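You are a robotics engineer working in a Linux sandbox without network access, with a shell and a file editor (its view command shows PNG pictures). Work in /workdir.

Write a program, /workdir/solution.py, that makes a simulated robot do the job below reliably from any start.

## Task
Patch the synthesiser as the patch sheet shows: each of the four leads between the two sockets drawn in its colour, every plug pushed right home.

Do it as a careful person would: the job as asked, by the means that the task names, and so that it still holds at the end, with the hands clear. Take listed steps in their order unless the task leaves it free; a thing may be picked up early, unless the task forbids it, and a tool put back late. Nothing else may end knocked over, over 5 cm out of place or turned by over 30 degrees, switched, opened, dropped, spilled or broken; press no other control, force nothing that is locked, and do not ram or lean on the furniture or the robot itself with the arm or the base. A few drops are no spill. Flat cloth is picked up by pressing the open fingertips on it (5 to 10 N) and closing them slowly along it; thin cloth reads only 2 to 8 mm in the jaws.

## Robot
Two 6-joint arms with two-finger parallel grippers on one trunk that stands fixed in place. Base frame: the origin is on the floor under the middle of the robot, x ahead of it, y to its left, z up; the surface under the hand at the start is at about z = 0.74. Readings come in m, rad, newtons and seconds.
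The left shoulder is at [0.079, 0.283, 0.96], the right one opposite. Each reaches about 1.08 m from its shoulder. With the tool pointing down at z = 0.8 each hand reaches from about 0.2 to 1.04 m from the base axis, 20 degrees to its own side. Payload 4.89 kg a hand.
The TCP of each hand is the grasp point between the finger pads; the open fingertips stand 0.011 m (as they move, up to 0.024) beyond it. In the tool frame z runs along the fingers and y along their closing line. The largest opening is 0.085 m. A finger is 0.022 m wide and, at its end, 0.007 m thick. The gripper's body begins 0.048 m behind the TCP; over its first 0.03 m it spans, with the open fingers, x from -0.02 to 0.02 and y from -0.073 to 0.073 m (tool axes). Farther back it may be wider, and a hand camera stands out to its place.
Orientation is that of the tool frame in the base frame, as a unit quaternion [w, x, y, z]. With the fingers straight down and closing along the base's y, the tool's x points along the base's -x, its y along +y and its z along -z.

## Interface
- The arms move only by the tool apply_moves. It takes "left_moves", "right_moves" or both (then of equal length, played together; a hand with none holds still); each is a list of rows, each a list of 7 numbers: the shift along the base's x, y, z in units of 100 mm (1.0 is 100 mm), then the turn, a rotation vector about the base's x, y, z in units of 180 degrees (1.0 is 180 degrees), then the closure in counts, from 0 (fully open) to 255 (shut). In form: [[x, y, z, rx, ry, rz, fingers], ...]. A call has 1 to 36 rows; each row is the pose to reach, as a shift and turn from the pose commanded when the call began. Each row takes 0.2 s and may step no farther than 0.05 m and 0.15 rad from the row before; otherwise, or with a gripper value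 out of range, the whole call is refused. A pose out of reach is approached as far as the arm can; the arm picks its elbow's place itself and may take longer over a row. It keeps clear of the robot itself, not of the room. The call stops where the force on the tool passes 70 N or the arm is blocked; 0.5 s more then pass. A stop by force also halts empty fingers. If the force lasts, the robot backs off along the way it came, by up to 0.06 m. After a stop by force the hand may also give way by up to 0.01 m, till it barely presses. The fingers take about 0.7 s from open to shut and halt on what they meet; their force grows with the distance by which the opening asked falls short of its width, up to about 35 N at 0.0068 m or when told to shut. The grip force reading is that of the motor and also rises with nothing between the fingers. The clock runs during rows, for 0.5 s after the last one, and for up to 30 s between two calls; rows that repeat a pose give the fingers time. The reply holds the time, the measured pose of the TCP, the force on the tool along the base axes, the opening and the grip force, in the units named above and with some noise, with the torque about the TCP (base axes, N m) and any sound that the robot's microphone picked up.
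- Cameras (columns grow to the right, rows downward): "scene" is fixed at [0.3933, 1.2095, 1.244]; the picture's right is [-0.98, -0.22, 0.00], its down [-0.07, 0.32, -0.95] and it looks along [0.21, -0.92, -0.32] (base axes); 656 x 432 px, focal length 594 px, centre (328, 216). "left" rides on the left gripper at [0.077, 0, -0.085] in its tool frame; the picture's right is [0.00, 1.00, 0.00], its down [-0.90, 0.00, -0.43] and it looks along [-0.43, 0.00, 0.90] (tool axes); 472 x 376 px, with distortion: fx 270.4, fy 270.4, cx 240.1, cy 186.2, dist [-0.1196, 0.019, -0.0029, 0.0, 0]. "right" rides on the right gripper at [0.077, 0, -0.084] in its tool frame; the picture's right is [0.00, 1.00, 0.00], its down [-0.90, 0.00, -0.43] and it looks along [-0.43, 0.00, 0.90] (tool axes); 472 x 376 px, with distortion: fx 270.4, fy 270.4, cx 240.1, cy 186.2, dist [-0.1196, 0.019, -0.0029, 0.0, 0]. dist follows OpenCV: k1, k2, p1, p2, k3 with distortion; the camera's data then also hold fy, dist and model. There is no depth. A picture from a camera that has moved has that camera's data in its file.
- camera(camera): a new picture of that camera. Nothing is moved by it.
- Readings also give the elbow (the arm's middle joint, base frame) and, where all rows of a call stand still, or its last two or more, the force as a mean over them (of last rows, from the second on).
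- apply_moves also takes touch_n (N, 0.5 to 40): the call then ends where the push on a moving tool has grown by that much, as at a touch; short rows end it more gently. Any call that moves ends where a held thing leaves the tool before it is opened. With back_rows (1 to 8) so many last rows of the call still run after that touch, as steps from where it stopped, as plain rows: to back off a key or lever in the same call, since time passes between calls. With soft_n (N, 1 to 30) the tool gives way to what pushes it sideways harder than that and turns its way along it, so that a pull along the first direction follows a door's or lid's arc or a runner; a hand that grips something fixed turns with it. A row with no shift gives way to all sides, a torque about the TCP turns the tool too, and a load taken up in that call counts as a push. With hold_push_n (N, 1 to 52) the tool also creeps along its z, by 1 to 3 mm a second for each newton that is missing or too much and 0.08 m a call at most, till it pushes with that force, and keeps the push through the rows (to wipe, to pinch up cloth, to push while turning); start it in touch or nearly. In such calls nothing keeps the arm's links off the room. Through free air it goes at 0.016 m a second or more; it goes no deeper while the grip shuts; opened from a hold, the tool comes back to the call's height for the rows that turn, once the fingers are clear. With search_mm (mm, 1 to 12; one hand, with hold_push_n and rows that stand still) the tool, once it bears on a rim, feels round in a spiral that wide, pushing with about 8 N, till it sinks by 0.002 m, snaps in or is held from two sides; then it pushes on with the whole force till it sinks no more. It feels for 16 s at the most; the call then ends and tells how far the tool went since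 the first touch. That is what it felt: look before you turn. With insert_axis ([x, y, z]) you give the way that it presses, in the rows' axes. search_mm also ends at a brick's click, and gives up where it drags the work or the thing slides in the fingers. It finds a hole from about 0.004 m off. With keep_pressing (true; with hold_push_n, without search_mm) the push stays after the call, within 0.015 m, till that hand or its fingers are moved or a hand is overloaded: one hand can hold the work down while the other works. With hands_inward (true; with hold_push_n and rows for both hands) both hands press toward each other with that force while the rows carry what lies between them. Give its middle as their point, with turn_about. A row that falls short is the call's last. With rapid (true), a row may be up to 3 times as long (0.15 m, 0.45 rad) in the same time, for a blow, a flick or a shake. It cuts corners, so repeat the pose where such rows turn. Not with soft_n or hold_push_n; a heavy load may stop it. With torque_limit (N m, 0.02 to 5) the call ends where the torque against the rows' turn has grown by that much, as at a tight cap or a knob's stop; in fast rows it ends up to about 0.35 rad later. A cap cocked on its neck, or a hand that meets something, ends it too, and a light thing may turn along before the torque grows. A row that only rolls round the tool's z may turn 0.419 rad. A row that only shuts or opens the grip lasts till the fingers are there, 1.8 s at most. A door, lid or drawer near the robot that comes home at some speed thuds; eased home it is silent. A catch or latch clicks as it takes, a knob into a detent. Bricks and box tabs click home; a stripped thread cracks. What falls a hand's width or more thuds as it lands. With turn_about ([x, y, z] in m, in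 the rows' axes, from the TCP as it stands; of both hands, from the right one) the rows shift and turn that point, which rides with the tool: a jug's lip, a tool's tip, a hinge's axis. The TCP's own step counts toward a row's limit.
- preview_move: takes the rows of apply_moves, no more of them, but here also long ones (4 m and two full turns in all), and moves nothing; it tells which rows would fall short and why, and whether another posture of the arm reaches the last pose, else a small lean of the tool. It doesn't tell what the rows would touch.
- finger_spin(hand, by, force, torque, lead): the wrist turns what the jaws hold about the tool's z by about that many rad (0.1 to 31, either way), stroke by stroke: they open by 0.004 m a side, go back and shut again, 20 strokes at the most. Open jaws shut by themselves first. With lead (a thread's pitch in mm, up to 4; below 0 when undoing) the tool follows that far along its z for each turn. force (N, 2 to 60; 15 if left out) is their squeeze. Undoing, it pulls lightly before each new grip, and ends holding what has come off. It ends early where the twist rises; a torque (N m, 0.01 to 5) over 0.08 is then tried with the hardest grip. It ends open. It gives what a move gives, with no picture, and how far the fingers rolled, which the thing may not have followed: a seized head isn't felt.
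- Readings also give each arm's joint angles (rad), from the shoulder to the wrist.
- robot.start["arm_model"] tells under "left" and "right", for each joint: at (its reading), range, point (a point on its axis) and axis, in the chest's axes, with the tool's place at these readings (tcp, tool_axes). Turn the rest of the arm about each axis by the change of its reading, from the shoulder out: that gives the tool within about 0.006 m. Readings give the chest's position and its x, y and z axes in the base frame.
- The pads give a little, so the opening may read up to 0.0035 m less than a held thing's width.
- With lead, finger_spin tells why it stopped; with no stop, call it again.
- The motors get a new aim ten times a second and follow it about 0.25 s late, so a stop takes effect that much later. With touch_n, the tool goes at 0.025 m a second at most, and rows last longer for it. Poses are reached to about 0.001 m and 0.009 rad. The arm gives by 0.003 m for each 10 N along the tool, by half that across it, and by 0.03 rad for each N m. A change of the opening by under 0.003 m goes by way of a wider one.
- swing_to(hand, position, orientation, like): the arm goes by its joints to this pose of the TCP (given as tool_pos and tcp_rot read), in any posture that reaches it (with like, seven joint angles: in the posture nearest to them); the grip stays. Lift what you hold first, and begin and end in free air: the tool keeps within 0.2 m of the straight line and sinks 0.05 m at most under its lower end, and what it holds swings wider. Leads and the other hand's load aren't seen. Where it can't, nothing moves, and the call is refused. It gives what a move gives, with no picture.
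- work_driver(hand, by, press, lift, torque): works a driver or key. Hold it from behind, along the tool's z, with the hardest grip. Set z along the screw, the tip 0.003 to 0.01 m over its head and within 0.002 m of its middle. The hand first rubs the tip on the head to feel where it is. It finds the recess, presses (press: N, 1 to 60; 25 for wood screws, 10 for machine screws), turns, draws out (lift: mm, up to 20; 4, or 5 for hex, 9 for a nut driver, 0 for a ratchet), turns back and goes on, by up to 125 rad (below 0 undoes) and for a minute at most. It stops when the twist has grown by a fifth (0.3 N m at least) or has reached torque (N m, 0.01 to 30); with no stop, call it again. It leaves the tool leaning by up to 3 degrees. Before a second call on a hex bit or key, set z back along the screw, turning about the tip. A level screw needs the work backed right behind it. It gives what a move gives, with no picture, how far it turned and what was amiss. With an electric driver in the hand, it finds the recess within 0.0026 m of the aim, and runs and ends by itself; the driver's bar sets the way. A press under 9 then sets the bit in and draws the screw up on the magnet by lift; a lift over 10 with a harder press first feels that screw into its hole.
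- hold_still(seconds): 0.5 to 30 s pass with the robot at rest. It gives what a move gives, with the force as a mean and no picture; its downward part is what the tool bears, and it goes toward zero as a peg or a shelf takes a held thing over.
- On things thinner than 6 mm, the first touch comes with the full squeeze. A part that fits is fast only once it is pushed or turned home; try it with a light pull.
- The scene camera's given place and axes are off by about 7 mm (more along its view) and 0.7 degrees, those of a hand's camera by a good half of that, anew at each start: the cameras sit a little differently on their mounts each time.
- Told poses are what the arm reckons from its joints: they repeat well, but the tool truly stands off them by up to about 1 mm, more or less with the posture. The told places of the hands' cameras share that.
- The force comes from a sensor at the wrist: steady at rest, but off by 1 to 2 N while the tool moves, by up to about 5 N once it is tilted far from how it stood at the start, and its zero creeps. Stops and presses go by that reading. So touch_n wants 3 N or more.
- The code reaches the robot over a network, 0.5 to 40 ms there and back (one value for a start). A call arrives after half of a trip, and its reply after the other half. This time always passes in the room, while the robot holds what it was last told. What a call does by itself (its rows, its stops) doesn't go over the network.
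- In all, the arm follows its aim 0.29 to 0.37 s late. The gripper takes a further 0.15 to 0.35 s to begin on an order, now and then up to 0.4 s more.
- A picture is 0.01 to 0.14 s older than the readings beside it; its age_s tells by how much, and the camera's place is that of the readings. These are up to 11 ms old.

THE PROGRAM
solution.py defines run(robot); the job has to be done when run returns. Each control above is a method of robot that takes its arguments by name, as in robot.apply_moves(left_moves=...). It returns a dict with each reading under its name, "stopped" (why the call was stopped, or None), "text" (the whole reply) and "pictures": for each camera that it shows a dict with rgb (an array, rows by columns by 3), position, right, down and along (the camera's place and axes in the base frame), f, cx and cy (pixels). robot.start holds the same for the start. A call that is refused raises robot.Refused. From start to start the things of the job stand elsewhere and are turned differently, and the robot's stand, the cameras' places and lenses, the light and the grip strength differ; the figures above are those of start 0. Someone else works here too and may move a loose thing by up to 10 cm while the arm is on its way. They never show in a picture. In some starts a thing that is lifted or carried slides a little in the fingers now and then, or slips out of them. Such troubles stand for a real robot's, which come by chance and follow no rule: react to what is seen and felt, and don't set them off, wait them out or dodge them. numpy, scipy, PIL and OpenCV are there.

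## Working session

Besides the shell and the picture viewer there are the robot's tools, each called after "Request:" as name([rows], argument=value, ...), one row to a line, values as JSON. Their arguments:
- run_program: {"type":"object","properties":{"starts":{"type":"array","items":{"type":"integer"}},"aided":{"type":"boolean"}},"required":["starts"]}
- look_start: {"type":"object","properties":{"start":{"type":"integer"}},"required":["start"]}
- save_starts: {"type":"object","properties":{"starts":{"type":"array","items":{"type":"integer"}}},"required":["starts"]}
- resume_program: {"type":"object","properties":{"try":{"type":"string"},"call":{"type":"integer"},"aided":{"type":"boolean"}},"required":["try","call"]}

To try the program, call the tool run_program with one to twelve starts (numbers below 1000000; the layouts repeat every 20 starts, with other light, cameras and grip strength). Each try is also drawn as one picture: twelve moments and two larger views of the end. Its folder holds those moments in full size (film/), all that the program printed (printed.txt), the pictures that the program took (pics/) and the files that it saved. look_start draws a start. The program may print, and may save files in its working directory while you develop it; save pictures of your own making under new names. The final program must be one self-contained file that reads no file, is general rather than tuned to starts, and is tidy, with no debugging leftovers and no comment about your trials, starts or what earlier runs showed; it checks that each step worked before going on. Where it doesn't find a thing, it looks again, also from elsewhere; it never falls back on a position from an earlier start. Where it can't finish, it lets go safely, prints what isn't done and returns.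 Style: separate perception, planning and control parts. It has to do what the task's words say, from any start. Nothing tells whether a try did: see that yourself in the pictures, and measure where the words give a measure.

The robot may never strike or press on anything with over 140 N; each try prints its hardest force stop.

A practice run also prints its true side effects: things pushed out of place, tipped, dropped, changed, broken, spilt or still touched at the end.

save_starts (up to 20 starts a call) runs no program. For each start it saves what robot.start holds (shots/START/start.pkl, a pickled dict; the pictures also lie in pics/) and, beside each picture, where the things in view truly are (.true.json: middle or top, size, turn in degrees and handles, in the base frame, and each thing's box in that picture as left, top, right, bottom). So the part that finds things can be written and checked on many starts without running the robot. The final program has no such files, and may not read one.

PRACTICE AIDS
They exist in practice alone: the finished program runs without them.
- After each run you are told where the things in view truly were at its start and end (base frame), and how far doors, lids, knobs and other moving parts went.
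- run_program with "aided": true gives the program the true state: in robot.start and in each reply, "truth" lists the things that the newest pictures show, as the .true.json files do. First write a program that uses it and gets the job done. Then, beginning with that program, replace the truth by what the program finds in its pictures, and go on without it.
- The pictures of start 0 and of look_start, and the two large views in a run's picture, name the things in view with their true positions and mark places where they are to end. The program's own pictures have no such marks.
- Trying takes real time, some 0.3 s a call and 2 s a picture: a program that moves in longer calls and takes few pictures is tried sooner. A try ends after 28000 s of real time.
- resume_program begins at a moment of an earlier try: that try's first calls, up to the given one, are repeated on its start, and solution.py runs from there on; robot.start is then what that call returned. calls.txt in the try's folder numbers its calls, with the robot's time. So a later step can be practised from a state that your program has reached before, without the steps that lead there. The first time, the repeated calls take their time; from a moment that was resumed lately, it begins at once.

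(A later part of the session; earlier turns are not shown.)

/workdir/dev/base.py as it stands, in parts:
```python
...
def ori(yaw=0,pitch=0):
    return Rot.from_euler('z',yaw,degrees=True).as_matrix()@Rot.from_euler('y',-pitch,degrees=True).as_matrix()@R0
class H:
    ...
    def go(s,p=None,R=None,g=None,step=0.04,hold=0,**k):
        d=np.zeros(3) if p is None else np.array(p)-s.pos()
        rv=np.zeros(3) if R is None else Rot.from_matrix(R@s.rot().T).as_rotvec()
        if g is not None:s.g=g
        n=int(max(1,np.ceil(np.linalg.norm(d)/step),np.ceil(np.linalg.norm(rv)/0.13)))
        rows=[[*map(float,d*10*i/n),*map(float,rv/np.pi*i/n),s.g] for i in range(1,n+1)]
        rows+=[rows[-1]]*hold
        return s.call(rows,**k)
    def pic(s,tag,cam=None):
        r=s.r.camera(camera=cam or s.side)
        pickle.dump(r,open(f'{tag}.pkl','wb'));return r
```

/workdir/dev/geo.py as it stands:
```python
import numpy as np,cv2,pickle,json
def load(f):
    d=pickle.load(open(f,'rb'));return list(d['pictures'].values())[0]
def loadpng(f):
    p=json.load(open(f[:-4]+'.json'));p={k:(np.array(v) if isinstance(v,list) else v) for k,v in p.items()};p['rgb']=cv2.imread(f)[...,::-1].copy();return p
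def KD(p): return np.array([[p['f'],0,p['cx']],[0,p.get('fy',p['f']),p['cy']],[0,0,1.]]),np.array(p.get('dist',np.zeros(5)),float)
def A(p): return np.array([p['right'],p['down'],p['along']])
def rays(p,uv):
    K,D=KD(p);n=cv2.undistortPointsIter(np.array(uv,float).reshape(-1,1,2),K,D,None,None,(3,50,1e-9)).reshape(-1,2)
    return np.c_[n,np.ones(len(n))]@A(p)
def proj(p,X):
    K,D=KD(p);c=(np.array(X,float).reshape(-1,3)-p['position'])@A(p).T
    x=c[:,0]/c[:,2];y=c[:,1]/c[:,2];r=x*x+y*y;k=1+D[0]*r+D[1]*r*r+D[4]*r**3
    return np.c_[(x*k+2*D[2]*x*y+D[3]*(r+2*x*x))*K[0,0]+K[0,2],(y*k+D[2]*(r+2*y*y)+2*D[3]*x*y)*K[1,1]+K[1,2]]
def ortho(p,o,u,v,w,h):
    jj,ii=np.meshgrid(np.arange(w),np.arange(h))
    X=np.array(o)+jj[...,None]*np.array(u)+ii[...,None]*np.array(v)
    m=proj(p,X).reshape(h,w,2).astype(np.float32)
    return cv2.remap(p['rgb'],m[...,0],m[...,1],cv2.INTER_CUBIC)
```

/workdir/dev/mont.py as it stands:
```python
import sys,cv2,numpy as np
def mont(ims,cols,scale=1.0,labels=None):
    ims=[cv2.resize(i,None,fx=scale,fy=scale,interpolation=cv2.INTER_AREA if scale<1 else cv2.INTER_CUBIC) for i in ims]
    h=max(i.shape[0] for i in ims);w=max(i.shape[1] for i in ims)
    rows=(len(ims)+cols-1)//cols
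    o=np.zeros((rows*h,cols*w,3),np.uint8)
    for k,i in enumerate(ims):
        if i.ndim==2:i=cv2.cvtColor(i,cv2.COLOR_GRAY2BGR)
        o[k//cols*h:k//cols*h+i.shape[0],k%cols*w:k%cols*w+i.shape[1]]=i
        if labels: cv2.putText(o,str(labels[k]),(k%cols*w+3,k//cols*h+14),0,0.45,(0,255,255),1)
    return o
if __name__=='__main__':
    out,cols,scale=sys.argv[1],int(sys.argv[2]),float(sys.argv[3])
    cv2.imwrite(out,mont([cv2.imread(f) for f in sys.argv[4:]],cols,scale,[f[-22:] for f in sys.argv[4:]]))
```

```bash
cd /workdir; sed 's/\["left joints allow[^"]*"//' runs/003_start0/printed.txt | cut -c1-150 | sed 's/None \[\] \]//' | head -62; cat > dev/pk.py <<'E'
import sys;sys.path.insert(0,'/workdir/dev')
from geo import *
from mont import mont
out,cols,sc=sys.argv[1],int(sys.argv[2]),float(sys.argv[3])
cv2.imwrite(out,mont([load(f)['rgb'][...,::-1] for f in sys.argv[4:]],cols,sc,[f.split('/')[-1] for f in sys.argv[4:]]))
E
python3 dev/pk.py tmp/a.png 4 1 runs/003_start0/b0[1345].pkl runs/003_start0/b1[0346].pkl
```

```text
right t 2.2 [0.4994, -0.4002, 1.0502] [ 0.34 -0.11 -0.11] F [0.2, 0.6, -0.1] T [-0.1, 0.05, 0.0] w 0.0853 0.1 None [] ["right joints allow a turn abou
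    s0 yellow jack plug [0.656, 0.217, 0.747] 111.0 90
    s0 yellow jack plug [0.671, 0.165, 0.747] 107.0 89
left t 4.4 [0.6441, 0.2123, 0.8156] [ 0.45 -0.08 21.09] F [-0.5, 0.1, -0.3] T [-0.02, -0.05, 0.01] w 0.0319 0.1 
left t 5.2 [0.6449, 0.2126, 0.7861] [-0.34  0.06 21.09] F [0.0, 0.2, 0.2] T [-0.03, 0.02, -0.01] w 0.0319 0.0 
left t 6.7 [0.6452, 0.213, 0.7644] [-0.34  0.06 21.09] F [-0.4, 0.3, -0.3] T [-0.03, -0.03, -0.01] w 0.0319 0.0 
left t 7.9 [0.6453, 0.2129, 0.7644] [ 0.23 -0.04 21.09] F [0.2, 0.4, -0.1] T [-0.06, 0.05, 0.0] w 0.0141 34.4 
left t 9.1 [0.6447, 0.2123, 0.8063] [ 0.23 -0.04 21.09] F [0.2, 0.4, -0.5] T [-0.07, 0.02, 0.0] w 0.0141 34.9 
    s0a yellow jack plug [0.655, 0.217, 0.789] 111.0 90
    s0a yellow jack plug [0.672, 0.163, 0.747] 107.0 87
    s0a patch synthesiser [0.822, 0.107, 0.778] -89.0 0
left t 10.7 [0.695, 0.2761, 0.8] [-0.23 -0.34  0.8 ] F [-0.2, -0.2, -0.1] T [0.04, -0.01, -0.01] w 0.0141 35.1 
left t 12.1 [0.7099, 0.277, 0.7904] [0.12 0.46 0.8 ] F [0.3, 0.4, -0.6] T [-0.04, 0.04, 0.0] w 0.0141 34.7 
    s0b yellow jack plug [0.721, 0.278, 0.773] 91.0 90
    s0b yellow jack plug [0.679, 0.163, 0.747] 62.0 90
    s0b patch synthesiser [0.822, 0.107, 0.778] -89.0 0
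left t 13.3 [0.7134, 0.2766, 0.7906] [0.12 0.46 0.8 ] F [-0.6, -0.2, -0.1] T [0.04, -0.08, -0.01] w 0.0141 34.9 
left t 14.5 [0.7162, 0.2766, 0.7908] [0.12 0.34 0.69] F [-2.2, -1.5, 0.5] T [-0.03, -0.07, -0.06] w 0.0141 34.8 
left t 15.7 [0.7194, 0.276, 0.7911] [0.12 0.34 0.69] F [-0.8, -2.1, 1.0] T [-0.05, -0.1, -0.1] w 0.0141 35.1 
left t 16.9 [0.7218, 0.2761, 0.7912] [0.12 0.23 0.57] F [-2.6, -2.5, 2.8] T [-0.03, -0.15, -0.1] w 0.0137 34.4 
left t 18.1 [0.7247, 0.2761, 0.7913] [0.12 0.23 0.57] F [-3.1, -2.4, 3.3] T [-0.07, -0.13, -0.11] w 0.0137 34.5 
left t 19.3 [0.7276, 0.2761, 0.7912] [0.12 0.23 0.57] F [-3.0, -2.2, 3.5] T [-0.08, -0.12, -0.1] w 0.0137 34.6 
left t 20.5 [0.7308, 0.2762, 0.7913] [0.   0.34 0.57] F [-3.3, -2.9, 3.7] T [-0.03, -0.17, -0.11] w 0.0137 35.0 
left t 21.7 [0.7326, 0.2761, 0.7913] [0.12 0.34 0.57] F [-6.6, -2.4, 3.7] T [-0.05, -0.16, -0.1] w 0.0137 34.2 
left t 22.9 [0.7346, 0.2762, 0.7915] [0.12 0.46 0.69] F [-10.9, -1.9, 4.0] T [-0.01, -0.05, -0.06] w 0.0137 34.9 
left t 24.1 [0.7381, 0.276, 0.7914] [0.12 0.46 0.69] F [-9.4, -1.3, 3.8] T [-0.03, -0.09, -0.05] w 0.0137 34.9 
left t 25.3 [0.7404, 0.2762, 0.7913] [0.12 0.46 0.69] F [-9.2, -1.8, 4.5] T [-0.04, -0.06, -0.05] w 0.0137 35.0 
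left t 26.5 [0.7439, 0.2763, 0.7913] [0.12 0.46 0.8 ] F [-9.7, -1.4, 4.3] T [0.0, -0.13, -0.04] w 0.0137 35.2 None [] , 'heard: snap']
left t 27.7 [0.7443, 0.2763, 0.7913] [0.23 0.69 0.8 ] F [-16.5, -0.1, 6.2] T [-0.04, -0.02, -0.01] w 0.0137 35.5 
    s0c yellow jack plug [0.755, 0.277, 0.774] 91.0 90
    s0c yellow jack plug [0.681, 0.162, 0.747] 52.0 90
    s0c patch synthesiser [0.822, 0.107, 0.778] -89.0 0
left t 29.3 [0.7442, 0.2764, 0.7913] [0.23 0.69 0.8 ] F [-0.1, 0.5, -0.1] T [-0.07, -0.01, 0.0] w 0.0283 0.0 
left t 30.6 [0.7498, 0.2763, 0.891] [0.23 0.46 0.8 ] F [-0.2, 0.0, -0.4] T [0.01, -0.01, 0.0] w 0.0283 0.1 
    s0d yellow jack plug [0.755, 0.277, 0.774] 91.0 90
    s0d yellow jack plug [0.681, 0.162, 0.747] 52.0 90
    s1 yellow jack plug [0.755, 0.277, 0.774] 91.0 90
    s1 yellow jack plug [0.681, 0.162, 0.747] 52.0 90
left t 32.4 [0.6711, 0.1699, 0.8151] [ -0.22  -0.07 -38.03] F [-0.3, 0.5, -0.3] T [-0.05, -0.03, 0.02] w 0.0323 0.1 
left t 33.2 [0.6712, 0.1693, 0.7862] [-2.500e-01  3.000e-02 -3.792e+01] F [-0.2, 0.3, -0.2] T [-0.02, -0.02, 0.01] w 0.0323 0.1 
left t 34.6 [0.6717, 0.1695, 0.7646] [  0.43   0.15 -37.92] F [0.3, -0.2, 0.4] T [0.04, 0.05, 0.02] w 0.0323 0.0 
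left t 36.0 [0.6717, 0.1696, 0.7646] [  0.43   0.15 -37.92] F [0.3, 0.1, 0.0] T [0.0, 0.05, 0.02] w 0.0141 34.2 
left t 37.2 [0.6714, 0.1694, 0.8054] [  0.43   0.15 -37.92] F [-0.3, -0.1, -1.0] T [0.03, -0.03, 0.0] w 0.0141 34.7 
    s1a yellow jack plug [0.755, 0.277, 0.774] 91.0 90
    s1a yellow jack plug [0.682, 0.162, 0.788] 52.0 90
    s1a patch synthesiser [0.822, 0.107, 0.778] -89.0 0
left t 39.1 [0.6989, 0.0857, 0.8007] [-0.23 -0.11  0.69] F [0.0, 0.5, -0.8] T [-0.02, 0.0, -0.01] w 0.0141 35.1 
left t 40.5 [0.7128, 0.0868, 0.7904] [-0.11  0.    1.15] F [0.2, 0.2, -0.5] T [0.02, 0.03, 0.0] w 0.0141 34.6 
    s1b yellow jack plug [0.755, 0.277, 0.774] 91.0 90
    s1b yellow jack plug [0.726, 0.087, 0.773] 91.0 90
    s1b patch synthesiser [0.822, 0.107, 0.778] -89.0 0
left t 41.7 [0.7165, 0.0864, 0.7904] [-0.11  0.    1.15] F [-0.4, 0.2, -0.9] T [0.02, -0.03, -0.01] w 0.0141 35.4 
left t 42.9 [0.7187, 0.0862, 0.7913] [-0.23 -0.11  1.03] F [-1.8, -1.3, 1.0] T [-0.06, -0.09, -0.08] w 0.0141 35.1 
left t 44.1 [0.7219, 0.0862, 0.7913] [-0.23 -0.23  1.03] F [-1.9, -1.7, 2.2] T [-0.04, -0.14, -0.08] w 0.0141 34.9 
left t 45.3 [0.7252, 0.0861, 0.7915] [-0.23 -0.23  0.92] F [-2.0, -2.0, 2.2] T [-0.03, -0.08, -0.12] w 0.0137 35.4 
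left t 46.5 [0.7274, 0.0859, 0.7914] [-0.23 -0.11  0.92] F [-4.6, -2.0, 3.2] T [-0.05, -0.15, -0.12] w 0.0137 34.4 
left t 47.7 [0.73, 0.086, 0.7912] [-0.23 -0.23  0.92] F [-3.5, -2.0, 3.3] T [-0.03, -0.21, -0.11] w 0.0137 34.7 
left t 48.9 [0.7334, 0.0862, 0.7912] [-0.34 -0.11  0.92] F [-5.5, -2.6, 3.1] T [-0.05, -0.14, -0.13] w 0.0137 34.6 
left t 50.1 [0.7346, 0.0859, 0.7914] [-0.23  0.    1.03] F [-9.3, -1.7, 4.0] T [-0.04, -0.06, -0.09] w 0.0137 34.7 
left t 51.3 [0.7374, 0.0862, 0.7915] [-0.23  0.12  1.03] F [-9.5, -1.6, 4.0] T [-0.05, -0.1, -0.09] w 0.0137 34.9 
left t 52.5 [0.7407, 0.0859, 0.7916] [-0.23  0.12  1.03] F [-9.7, -1.6, 3.6] T [-0.07, -0.09, -0.09] w 0.0137 35.0 
left t 53.6 [0.7439, 0.086, 0.7914] [-0.23  0.12  1.03] F [-9.7, -2.1, 3.9] T [-0.01, -0.12, -0.09] w 0.0137 34.9 
```

View /workdir/tmp/a.png

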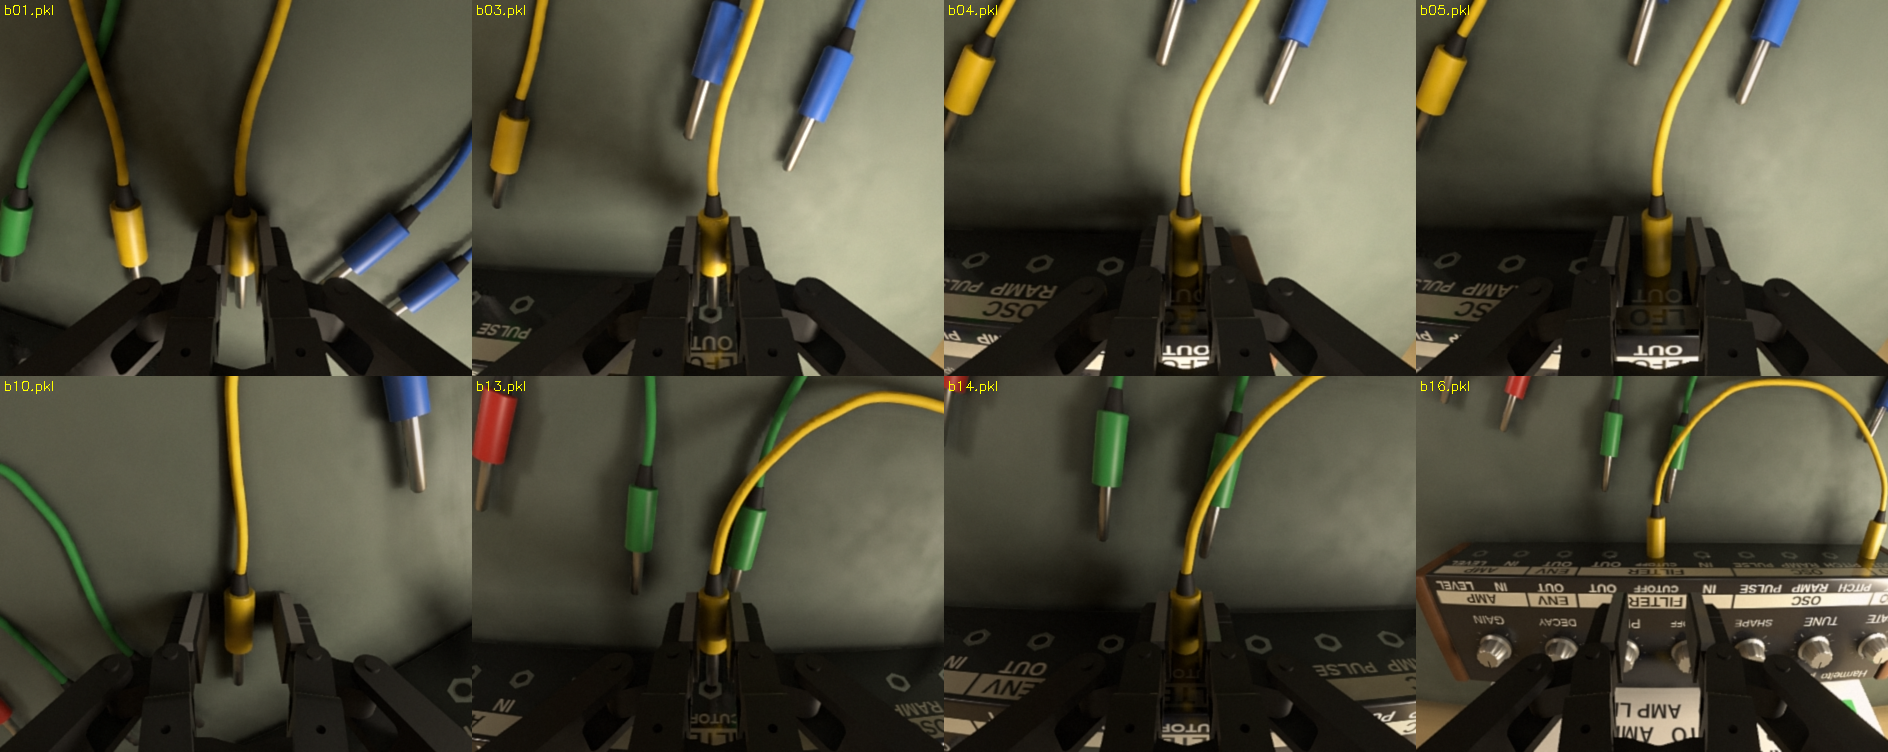

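```bash
cd /workdir; sed -i "s/,list(r\['pictures'\]),\[l for l in r\['text'\].split('\\\\n') if not l.startswith(('left_','right_','time','chest'))\])/,[l for l in r['text'].split('\\\\n') if not l.startswith(('left','right','time','chest'))])/" dev/base.py; cat dev/base.py > solution.py; cat >> solution.py <<'E'
def tr(h,tag,col):
    r=h.pic(tag,'scene')
    for t in r['truth']:
        if col+' jack' in t['name']:print('   ',tag,t['name'],t['centre'],t['yaw'],t['tilt'])
    return r['truth']
def run(robot):
    st={'last':robot.start}
    L=H(robot,'left',st);R=H(robot,'right',st)
    L.go([0.5,0.45,1.1])
    Z=np.array([0,0,1.])
    T=[t for t in tr(R,'s00','red') if t['name']=='red jack plug']
    t=max(T,key=lambda t:t['centre'][1])
    a=t['yaw']-90;d=np.array([np.cos(np.radians(a)),np.sin(np.radians(a)),0])
    g=np.array(t['centre'])-0.012*d;g[2]=0.7655
    R.go(g+0.05*Z,ori(a),g=160);R.go(g+0.02*Z,ori(a));R.go(g,ori(a),touch_n=5);R.go(g=255)
    k=1
    for h in [0.05,0.1,0.15,0.2,0.25,0.3]:
        R.go(g+h*Z,step=0.02,hold=4);tr(R,f's{k:02d}','red');k+=1
    g=g+[-0.17,-0.1,0]
    for h in [0.3,0.2,0.15,0.1,0.03]:
        R.go(g+h*Z,ori(0),step=0.02,hold=4);tr(R,f's{k:02d}','red');k+=1
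E
```

```text
(no output)
```

Request:
run_program(starts=[3], aided=true)

```text
start 3: the program ran to its end; ended at 32 s after 28 calls; force stops 0; side effects: patch red a is still touched; picture: runs/004_start3/film.png
truly, at the start (base frame, m): blue patch lead middle [0.586, 0.147, 0.743]; blue jack plug middle [0.691, 0.125, 0.747], turned 64.0 degrees; blue jack plug middle [0.667, 0.077, 0.747], turned 64.0 degrees; yellow patch lead middle [0.63, -0.013, 0.743]; yellow jack plug middle [0.732, 0.02, 0.747], turned 94.0 degrees; yellow jack plug middle [0.736, -0.034, 0.747], turned 94.0 degrees; green patch lead middle [0.632, -0.109, 0.746]; green jack plug middle [0.74, -0.08, 0.747], turned 91.0 degrees; green jack plug middle [0.731, -0.135, 0.747], turned 93.0 degrees; red patch lead middle [0.622, -0.19, 0.745]; red jack plug middle [0.724, -0.202, 0.747], turned 67.0 degrees; red jack plug middle [0.716, -0.246, 0.747], turned 74.0 degrees; synthesiser rate knob middle [0.888, 0.12, 0.822], turned to 135.0 degrees (shut 0.0, open 270.0); synthesiser tune knob middle [0.886, 0.063, 0.822], turned to 135.0 degrees (shut 0.0, open 270.0); synthesiser shape knob middle [0.883, 0.006, 0.822], turned to 135.0 degrees (shut 0.0, open 270.0); synthesiser gain knob middle [0.874, -0.203, 0.822], turned to 135.0 degrees (shut 0.0, open 270.0)
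truly, at the end (base frame, m): blue patch lead middle [0.586, 0.147, 0.743]; blue jack plug middle [0.691, 0.125, 0.747], turned 64.0 degrees; blue jack plug middle [0.667, 0.077, 0.747], turned 64.0 degrees; yellow patch lead middle [0.63, -0.013, 0.743]; yellow jack plug middle [0.732, 0.02, 0.747], turned 94.0 degrees; yellow jack plug middle [0.736, -0.034, 0.747], turned 94.0 degrees; green patch lead middle [0.65, -0.164, 0.743]; green jack plug middle [0.738, -0.089, 0.747], turned 119.0 degrees; green jack plug middle [0.752, -0.154, 0.747], turned 113.0 degrees; red patch lead middle [0.429, -0.292, 0.754]; red jack plug middle [0.553, -0.297, 0.777], turned 90.0 degrees; red jack plug middle [0.444, -0.41, 0.747], turned 21.0 degrees; synthesiser gain knob middle [0.874, -0.203, 0.822], turned to 135.0 degrees (shut 0.0, open 270.0); synthesiser decay knob middle [0.876, -0.146, 0.822], turned to 135.0 degrees (shut 0.0, open 270.0); synthesiser peak knob middle [0.879, -0.097, 0.822], turned to 135.0 degrees (shut 0.0, open 270.0); patch synthesiser middle [0.872, -0.051, 0.778], turned -93.0 degrees
truly, parts that move: synthesiser rate knob turns from 0 (shut) to 270 (open) degrees: 135 at the start, 135 to 135 on the way, 135 at the end; synthesiser tune knob turns from 0 (shut) to 270 (open) degrees: 135 at the start, 135 to 135 on the way, 135 at the end; synthesiser shape knob turns from 0 (shut) to 270 (open) degrees: 135 at the start, 135 to 135 on the way, 135 at the end; synthesiser gain knob turns from 0 (shut) to 270 (open) degrees: 135 at the start, 135 to 135 on the way, 135 at the end; synthesiser decay knob turns from 0 (shut) to 270 (open) degrees: 135 at the start, 135 to 135 on the way, 135 at the end; synthesiser peak knob turns from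 0 (shut) to 270 (open) degrees: 135 at the start, 135 to 135 on the way, 135 at the end; synthesiser cutoff knob turns from 0 (shut) to 270 (open) degrees: 135 at the start, 135 to 135 on the way, 135 at the end
08, 0.02, 0.01] w 0.0137 40.8 None []
    s01 red jack plug [0.723, -0.201, 0.796] 67.0 89
    s01 red jack plug [0.716, -0.247, 0.747] 74.0 90
right t 12.1 [0.7132, -0.1979, 0.8653] [ 1.100e-01  2.000e-02 -2.296e+01] F [0.3, -0.5, 0.0] T [0.07, 0.03, 0.0] w 0.0137 40.9 None []
    s02 red jack plug [0.723, -0.202, 0.846] 67.0 89
    s02 red jack plug [0.715, -0.251, 0.747] 67.0 90
right t 14.1 [0.7129, -0.1976, 0.9162] [ 1.100e-01  2.000e-02 -2.284e+01] F [-0.1, -0.8, -0.9] T [0.11, -0.04, 0.0] w 0.0137 40.8 None []
    s03 red jack plug [0.723, -0.202, 0.897] 67.0 89
    s03 red jack plug [0.714, -0.255, 0.748] 12.0 84
right t 16.2 [0.7124, -0.1972, 0.9651] [ 1.100e-01  2.000e-02 -2.284e+01] F [-0.2, -0.3, -0.7] T [0.03, -0.04, 0.0] w 0.0137 40.4 None []
    s04 red jack plug [0.723, -0.201, 0.946] 67.0 89
    s04 red jack plug [0.713, -0.255, 0.749] -88.0 81
right t 18.2 [0.7137, -0.1976, 1.0153] [ 1.100e-01  2.000e-02 -2.284e+01] F [0.3, -1.3, -0.6] T [0.18, 0.03, -0.01] w 0.0137 40.8 None []
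    s05 red jack plug [0.723, -0.202, 0.996] 67.0 89
    s05 red jack plug [0.68, -0.228, 0.757] -91.0 64
right t 20.2 [0.7131, -0.1971, 1.0659] [ 1.100e-01  2.000e-02 -2.296e+01] F [-0.1, -0.6, -0.4] T [0.11, -0.04, 0.0] w 0.0137 41.2 None []
    s06 red jack plug [0.723, -0.201, 1.047] 67.0 89
    s06 red jack plug [0.662, -0.199, 0.771] -90.0 33
right t 23.6 [0.5427, -0.2969, 1.0652] [ 0.11  0.11 -0.23] F [-0.2, -0.1, -0.4] T [0.03, -0.03, 0.01] w 0.0137 40.9 None []
    s07 red jack plug [0.553, -0.297, 1.046] 90.0 89
    s07 red jack plug [0.43, -0.323, 0.775] -64.0 16
right t 26.1 [0.5431, -0.2977, 0.9656] [-0.   -0.11  0.34] F [0.2, -0.2, 0.1] T [0.03, 0.02, 0.0] w 0.0137 41.2 None []
    s08 red jack plug [0.554, -0.298, 0.947] 90.0 89
    s08 red jack plug [0.436, -0.411, 0.752] -34.0 74
right t 28.1 [0.5431, -0.2968, 0.9151] [ 0.   -0.11 -0.23] F [-0.3, -0.9, 0.6] T [0.14, -0.05, 0.02] w 0.0137 41.1 None []
    s09 red jack plug [0.554, -0.297, 0.896] 90.0 89
    s09 red jack plug [0.436, -0.41, 0.748] -18.0 82
right t 30.1 [0.5429, -0.2977, 0.8658] [ 0.   -0.11 -0.23] F [0.0, -0.5, 0.9] T [0.08, 0.0, 0.02] w 0.0137 40.5 None []
    s10 red jack plug [0.554, -0.298, 0.847] 90.0 89
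    s10 red jack plug [0.437, -0.409, 0.747] 4.0 90
right t 32.4 [0.5428, -0.2973, 0.7958] [-0.   -0.11  0.34] F [0.3, -0.1, 0.9] T [0.02, 0.04, 0.02] w 0.0137 41.1 None []
    s11 red jack plug [0.553, -0.297, 0.777] 90.0 89
    s11 red jack plug [0.444, -0.41, 0.747] 21.0 90
```

```bash
cd /workdir; python3 dev/pk.py tmp/a.png 4 0.7 runs/004_start3/s*.pkl
```

```text
(no output)
```

View /workdir/tmp/a.png

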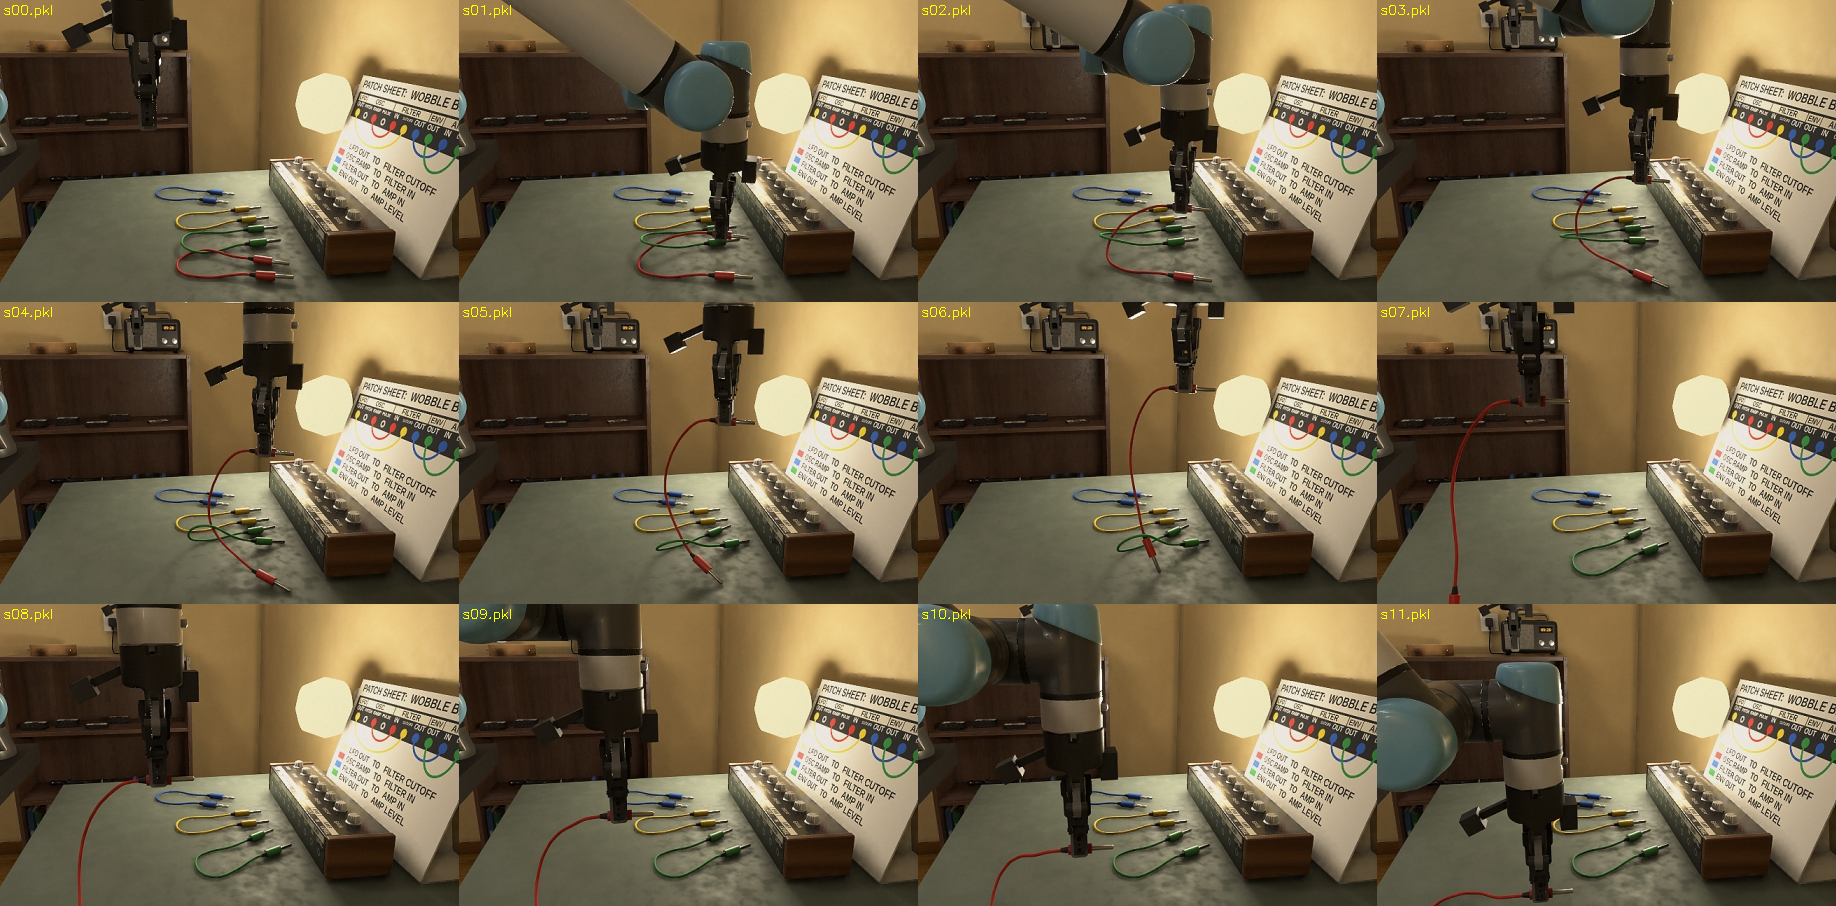

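Request:
save_starts(starts=[20,21,22,23,24,25,26,27,28,29,30,31,32,33,34,35,36,37,38,39])

```text
shots/20: start.pkl, pics/000_scene.true.json, pics/000_right.true.json, pics/000_left.true.json
shots/21: start.pkl, pics/000_scene.true.json, pics/000_right.true.json, pics/000_left.true.json
shots/22: start.pkl, pics/000_scene.true.json, pics/000_right.true.json, pics/000_left.true.json
shots/23: start.pkl, pics/000_scene.true.json, pics/000_right.true.json, pics/000_left.true.json
shots/24: start.pkl, pics/000_scene.true.json, pics/000_right.true.json, pics/000_left.true.json
shots/25: start.pkl, pics/000_scene.true.json, pics/000_right.true.json, pics/000_left.true.json
shots/26: start.pkl, pics/000_scene.true.json, pics/000_right.true.json, pics/000_left.true.json
shots/27: start.pkl, pics/000_scene.true.json, pics/000_right.true.json, pics/000_left.true.json
shots/28: start.pkl, pics/000_scene.true.json, pics/000_right.true.json, pics/000_left.true.json
shots/29: start.pkl, pics/000_scene.true.json, pics/000_right.true.json, pics/000_left.true.json
shots/30: start.pkl, pics/000_scene.true.json, pics/000_right.true.json, pics/000_left.true.json
shots/31: start.pkl, pics/000_scene.true.json, pics/000_right.true.json, pics/000_left.true.json
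shots/32: start.pkl, pics/000_scene.true.json, pics/000_right.true.json, pics/000_left.true.json
shots/33: start.pkl, pics/000_scene.true.json, pics/000_right.true.json, pics/000_left.true.json
shots/34: start.pkl, pics/000_scene.true.json, pics/000_right.true.json, pics/000_left.true.json
shots/35: start.pkl, pics/000_scene.true.json, pics/000_right.true.json, pics/000_left.true.json
shots/36: start.pkl, pics/000_scene.true.json, pics/000_right.true.json, pics/000_left.true.json
shots/37: start.pkl, pics/000_scene.true.json, pics/000_right.true.json, pics/000_left.true.json
shots/38: start.pkl, pics/000_scene.true.json, pics/000_right.true.json, pics/000_left.true.json
shots/39: start.pkl, pics/000_scene.true.json, pics/000_right.true.json, pics/000_left.true.json
```

```bash
cd /workdir; python3 dev/mont.py tmp/a.png 6 0.66 shots/{1,2,3,4,5,6,8,9,10,12,13,15,16,17,18,19,21,22,23,24,25,26,27,28}/pics/000_right.png; python3 - <<'E'
import pickle
print({(p['f'],p['cx'],p['cy'],p['rgb'].shape,tuple(p['dist'])) for s in range(40) for c,p in pickle.load(open(f'/workdir/shots/{s}/start.pkl','rb'))['pictures'].items() if c!='scene'})
E
```

```text
{(270.4, 240.1, 186.2, (376, 472, 3), (np.float64(-0.1196), np.float64(0.019), np.float64(-0.0029), np.float64(0.0), np.float64(0.0)))}
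```

View /workdir/tmp/a.png

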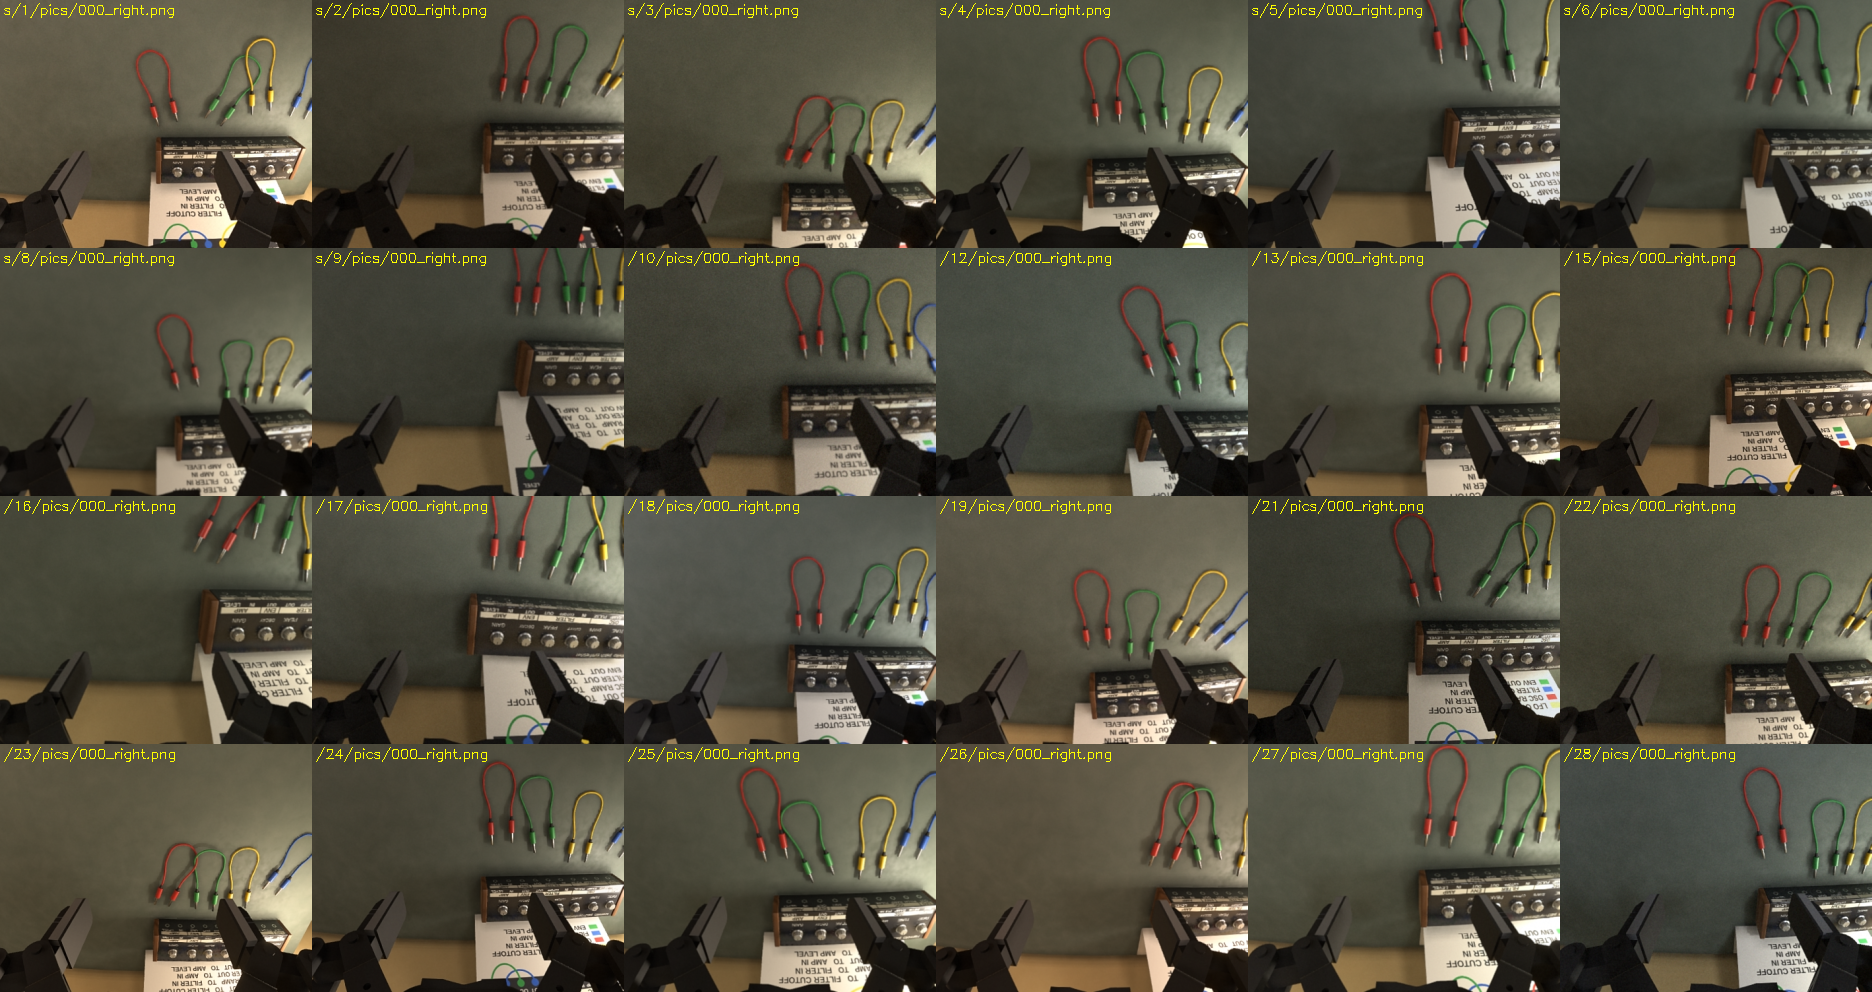

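```bash
cd /workdir; cat > dev/proto.py <<'E'
import numpy as np, cv2, pickle
from scipy.spatial.transform import Rotation as Rot
R0=np.diag([-1.,1,-1]);Z=np.array([0,0,1.])
def ori(yaw=0,pitch=0,roll=0):
    return Rot.from_euler('z',yaw,degrees=True).as_matrix()@Rot.from_euler('y',-pitch,degrees=True).as_matrix()@Rot.from_euler('z',roll,degrees=True).as_matrix()@R0
def hd(a):return np.array([np.cos(np.radians(a)),np.sin(np.radians(a)),0])
LOG=[]
class H:
    def __init__(s,robot,side,st):
        s.r=robot;s.side=side;s.st=st;s.g=0;s.cp=s.pos();s.cr=s.rot()
    def pos(s): return np.array(s.st['last'][s.side+'_tool_pos'])
    def F(s): return np.array(s.st['last'][s.side+'_contact_force'])
    def w(s): return s.st['last'][s.side+'_width']
    def rot(s):
        q=s.st['last'][s.side+'_tcp_rot'];return Rot.from_quat([*q[1:],q[0]]).as_matrix()
    def go(s,p=None,R=None,g=None,step=0.04,hold=0,tag='',**k):
        d=np.zeros(3) if p is None else np.array(p)-s.cp
        rv=np.zeros(3) if R is None else Rot.from_matrix(R@s.cr.T).as_rotvec()
        if g is not None:s.g=g
        n=int(max(1,np.ceil(np.linalg.norm(d)/step),np.ceil(np.linalg.norm(rv)/0.13)));n=min(n,36-hold)
        rows=[[*map(float,d*10*i/n),*map(float,rv/np.pi*i/n),s.g] for i in range(1,n+1)]
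        rows+=[rows[-1]]*hold
        r=s.r.apply_moves(**{s.side+'_moves':rows},**k);s.st['last']=r
        s.cp=s.cp+d;s.cr=Rot.from_rotvec(rv).as_matrix()@s.cr
        print(s.side[0],tag,r['time'],r[s.side+'_tool_pos'],np.round((s.pos()-s.cp)*1e3,1),'F',r[s.side+'_contact_force'],'T',r[s.side+'_wrist_torque'],'w',r[s.side+'_width'],r[s.side+'_gripper_force'],r['stopped'] or '',*[l for l in r['text'].split('\n') if not l.startswith(('left','right','time','chest'))])
        if r['stopped']:s.cp=s.pos();s.cr=s.rot()
        return r
    def pic(s,tag,col=None):
        r=s.r.camera(camera=s.side);p=dict(r['pictures'][s.side]);p.pop('rgb')
        LOG.append(dict(tag=tag,col=col,side=s.side,truth=r['truth'],pos=s.pos(),rot=s.rot(),w=s.w(),cam=p));pickle.dump(LOG,open('log.pkl','wb'))
        for t in r['truth']:
            if t['name']=='patch synthesiser':s.st['syn']=(np.array(t['centre']),t['yaw']+90)
            if col and col+' jack' in t['name']:print('     ',len(LOG)-1,tag,t['name'],t['centre'],t['yaw'],t['tilt'],'tool',np.round(s.rot().T@(t['centre']-s.pos())*1e3,1))
        return r['truth']
    def view(s,target,rng,yaw,pitch,roll=0,tag='view',off=0):
        R=ori(yaw,pitch,roll);a=np.radians(25.5+off);cam=target-rng*R@[-np.sin(a),0,np.cos(a)]
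        s.go(cam-R@[0.077,0,-0.085],R,tag=tag);return s.pic(tag)
def run(robot):
    st={'last':robot.start}
    L=H(robot,'left',st);R=H(robot,'right',st)
    ko=dict(rate=.171,tune=.114,shape=.057,cutoff=.008,peak=-.046,decay=-.095,gain=-.152)
    st['syn']=(np.mean([np.array(t['centre'])-[.009,ko[t['name'].split()[1]],0] for t in robot.start['truth'] if 'knob' in t['name']],0),0)
    def P(d,y,z):
        c,a=st['syn'];p=c-hd(a)*(0.058+d)+hd(a+90)*y;p[2]=z;return p
    def Q(p):
        c,a=st['syn'];return -(p-c)@hd(a)-0.058,(p-c)@hd(a+90)
    cur=[None]
    def use(h):
        if cur[0] is not h:
            o=L if h is R else R
            o.go([0.5,st['syn'][0][1]*0.5+(0.55 if o is L else -0.55),1.05],ori(),tag='park');cur[0]=h
    for h,sg in ((L,1),(R,-1)):
        use(h)
        h.view(P(0,0,.774),.29,0,40,tag='row')
        if h is L: h.view(P(-.22,0,.98),.36,0,55,tag='sheet',off=-4)
        h.view(P(0,.04*sg,.774),.2,30,30,20,tag='row')
        h.view(P(0,.04*sg,.774),.2,-30,30,-20,tag='row')
        h.view(P(0,.04*sg,.774),.17,0,0,0,tag='row',off=10)
        h.view(P(0.17,0,.74),.42,0,-15,0,tag='over',off=-8)
    def move(col,which,dest):
        sock=isinstance(dest,int);yd=(4.5-dest)*.038 if sock else dest[1]
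        for attempt in range(3):
            h=cur[0];h.g=0
            T=h.view(P(0.17,0,.74),.42,0,-15,0,tag='over',off=-8)
            T=[t for t in T if t['name']==col+' jack plug' and t['centre'][2]<0.768]
            if not T: print('NONE',col);return
            t=max(T,key=lambda t:which*t['centre'][1])
            a=(t['yaw']-90+90)%180-90;g=np.array(t['centre'])
            print('MOVE',col,which,dest,np.round(Q(g),3),t['yaw'],t['tilt'],t['centre'])
            if abs(a)>55 and which*a<0:a+=180*which
            g=g-.012*hd(a);g[2]+=0.0185
            ym=(g[1]+P(0,yd,0)[1])/2
            if ym>0.1:h=L
            if ym<-0.1:h=R
            use(h)
            h.go(g+0.04*Z,ori(a),g=170,tag='above');h.pic('above',col)
            h.go(g,ori(a),touch_n=5,step=.01,tag='down');h.go(g=255,tag='shut');h.pic('shut',col)
            h.go(g+0.045*Z,step=0.02,tag='lift')
            ay=st['syn'][1]
            e=P(.056,yd,.7925) if sock else P(*dest,.7665)
            h.go([*e[:2],.812],ori(ay),step=.02,tag='carry')
            h.go(e,step=.01,tag='lower',hold=3,touch_n=5);T=h.pic('held',col)
            if h.w()<.011:
                print('LOST');h.go(h.cp+.06*Z,g=170);continue
            if sock:
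                r=h.go(e+hd(ay)*.02,step=.003,touch_n=9,hold=3,tag='enter')
                if r['stopped']:
                    print('MISS');h.go(e);h.go(P(.12,yd,.80));h.go(P(.12,yd,.767),touch_n=5);h.go(g=170);h.go(h.cp+.06*Z);continue
                h.go(e+hd(ay)*.041,step=.003,hold=3,tag='push')
                for j in range(5):
                    if -h.F()@hd(ay)>19:break
                    h.go(h.cp+hd(ay)*.0015,hold=3,tag='push')
                h.go(h.pos(),tag='relax')
            h.go(g=180,tag='open');h.go(h.cp+.06*Z,step=.02,tag='up');return
    move('red',-1,(.215,-.22));move('red',1,(.215,-.16))
    move('green',-1,9);move('green',1,7)
    move('blue',1,(.2,.25));move('blue',-1,(.2,.19))
    move('yellow',1,0);move('yellow',-1,5)
    move('red',1,(.215,-.02));move('red',-1,(.215,-.07));move('red',1,(.2,.08));move('red',-1,(.2,.02));move('red',1,2);move('red',-1,4)
    move('blue',-1,(.215,.05));move('blue',1,(.215,.10));move('blue',-1,(.215,-.08));move('blue',1,(.19,-.02));move('blue',-1,8);move('blue',1,6)
    h=cur[0];h.g=0;h.view(P(0.17,0,.74),.42,0,-15,0,tag='over',off=-8)
    h.view(P(0.0,0,.774),.25,0,0,0,tag='end')
E
cp dev/proto.py solution.py
```

```text
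(no output)
```

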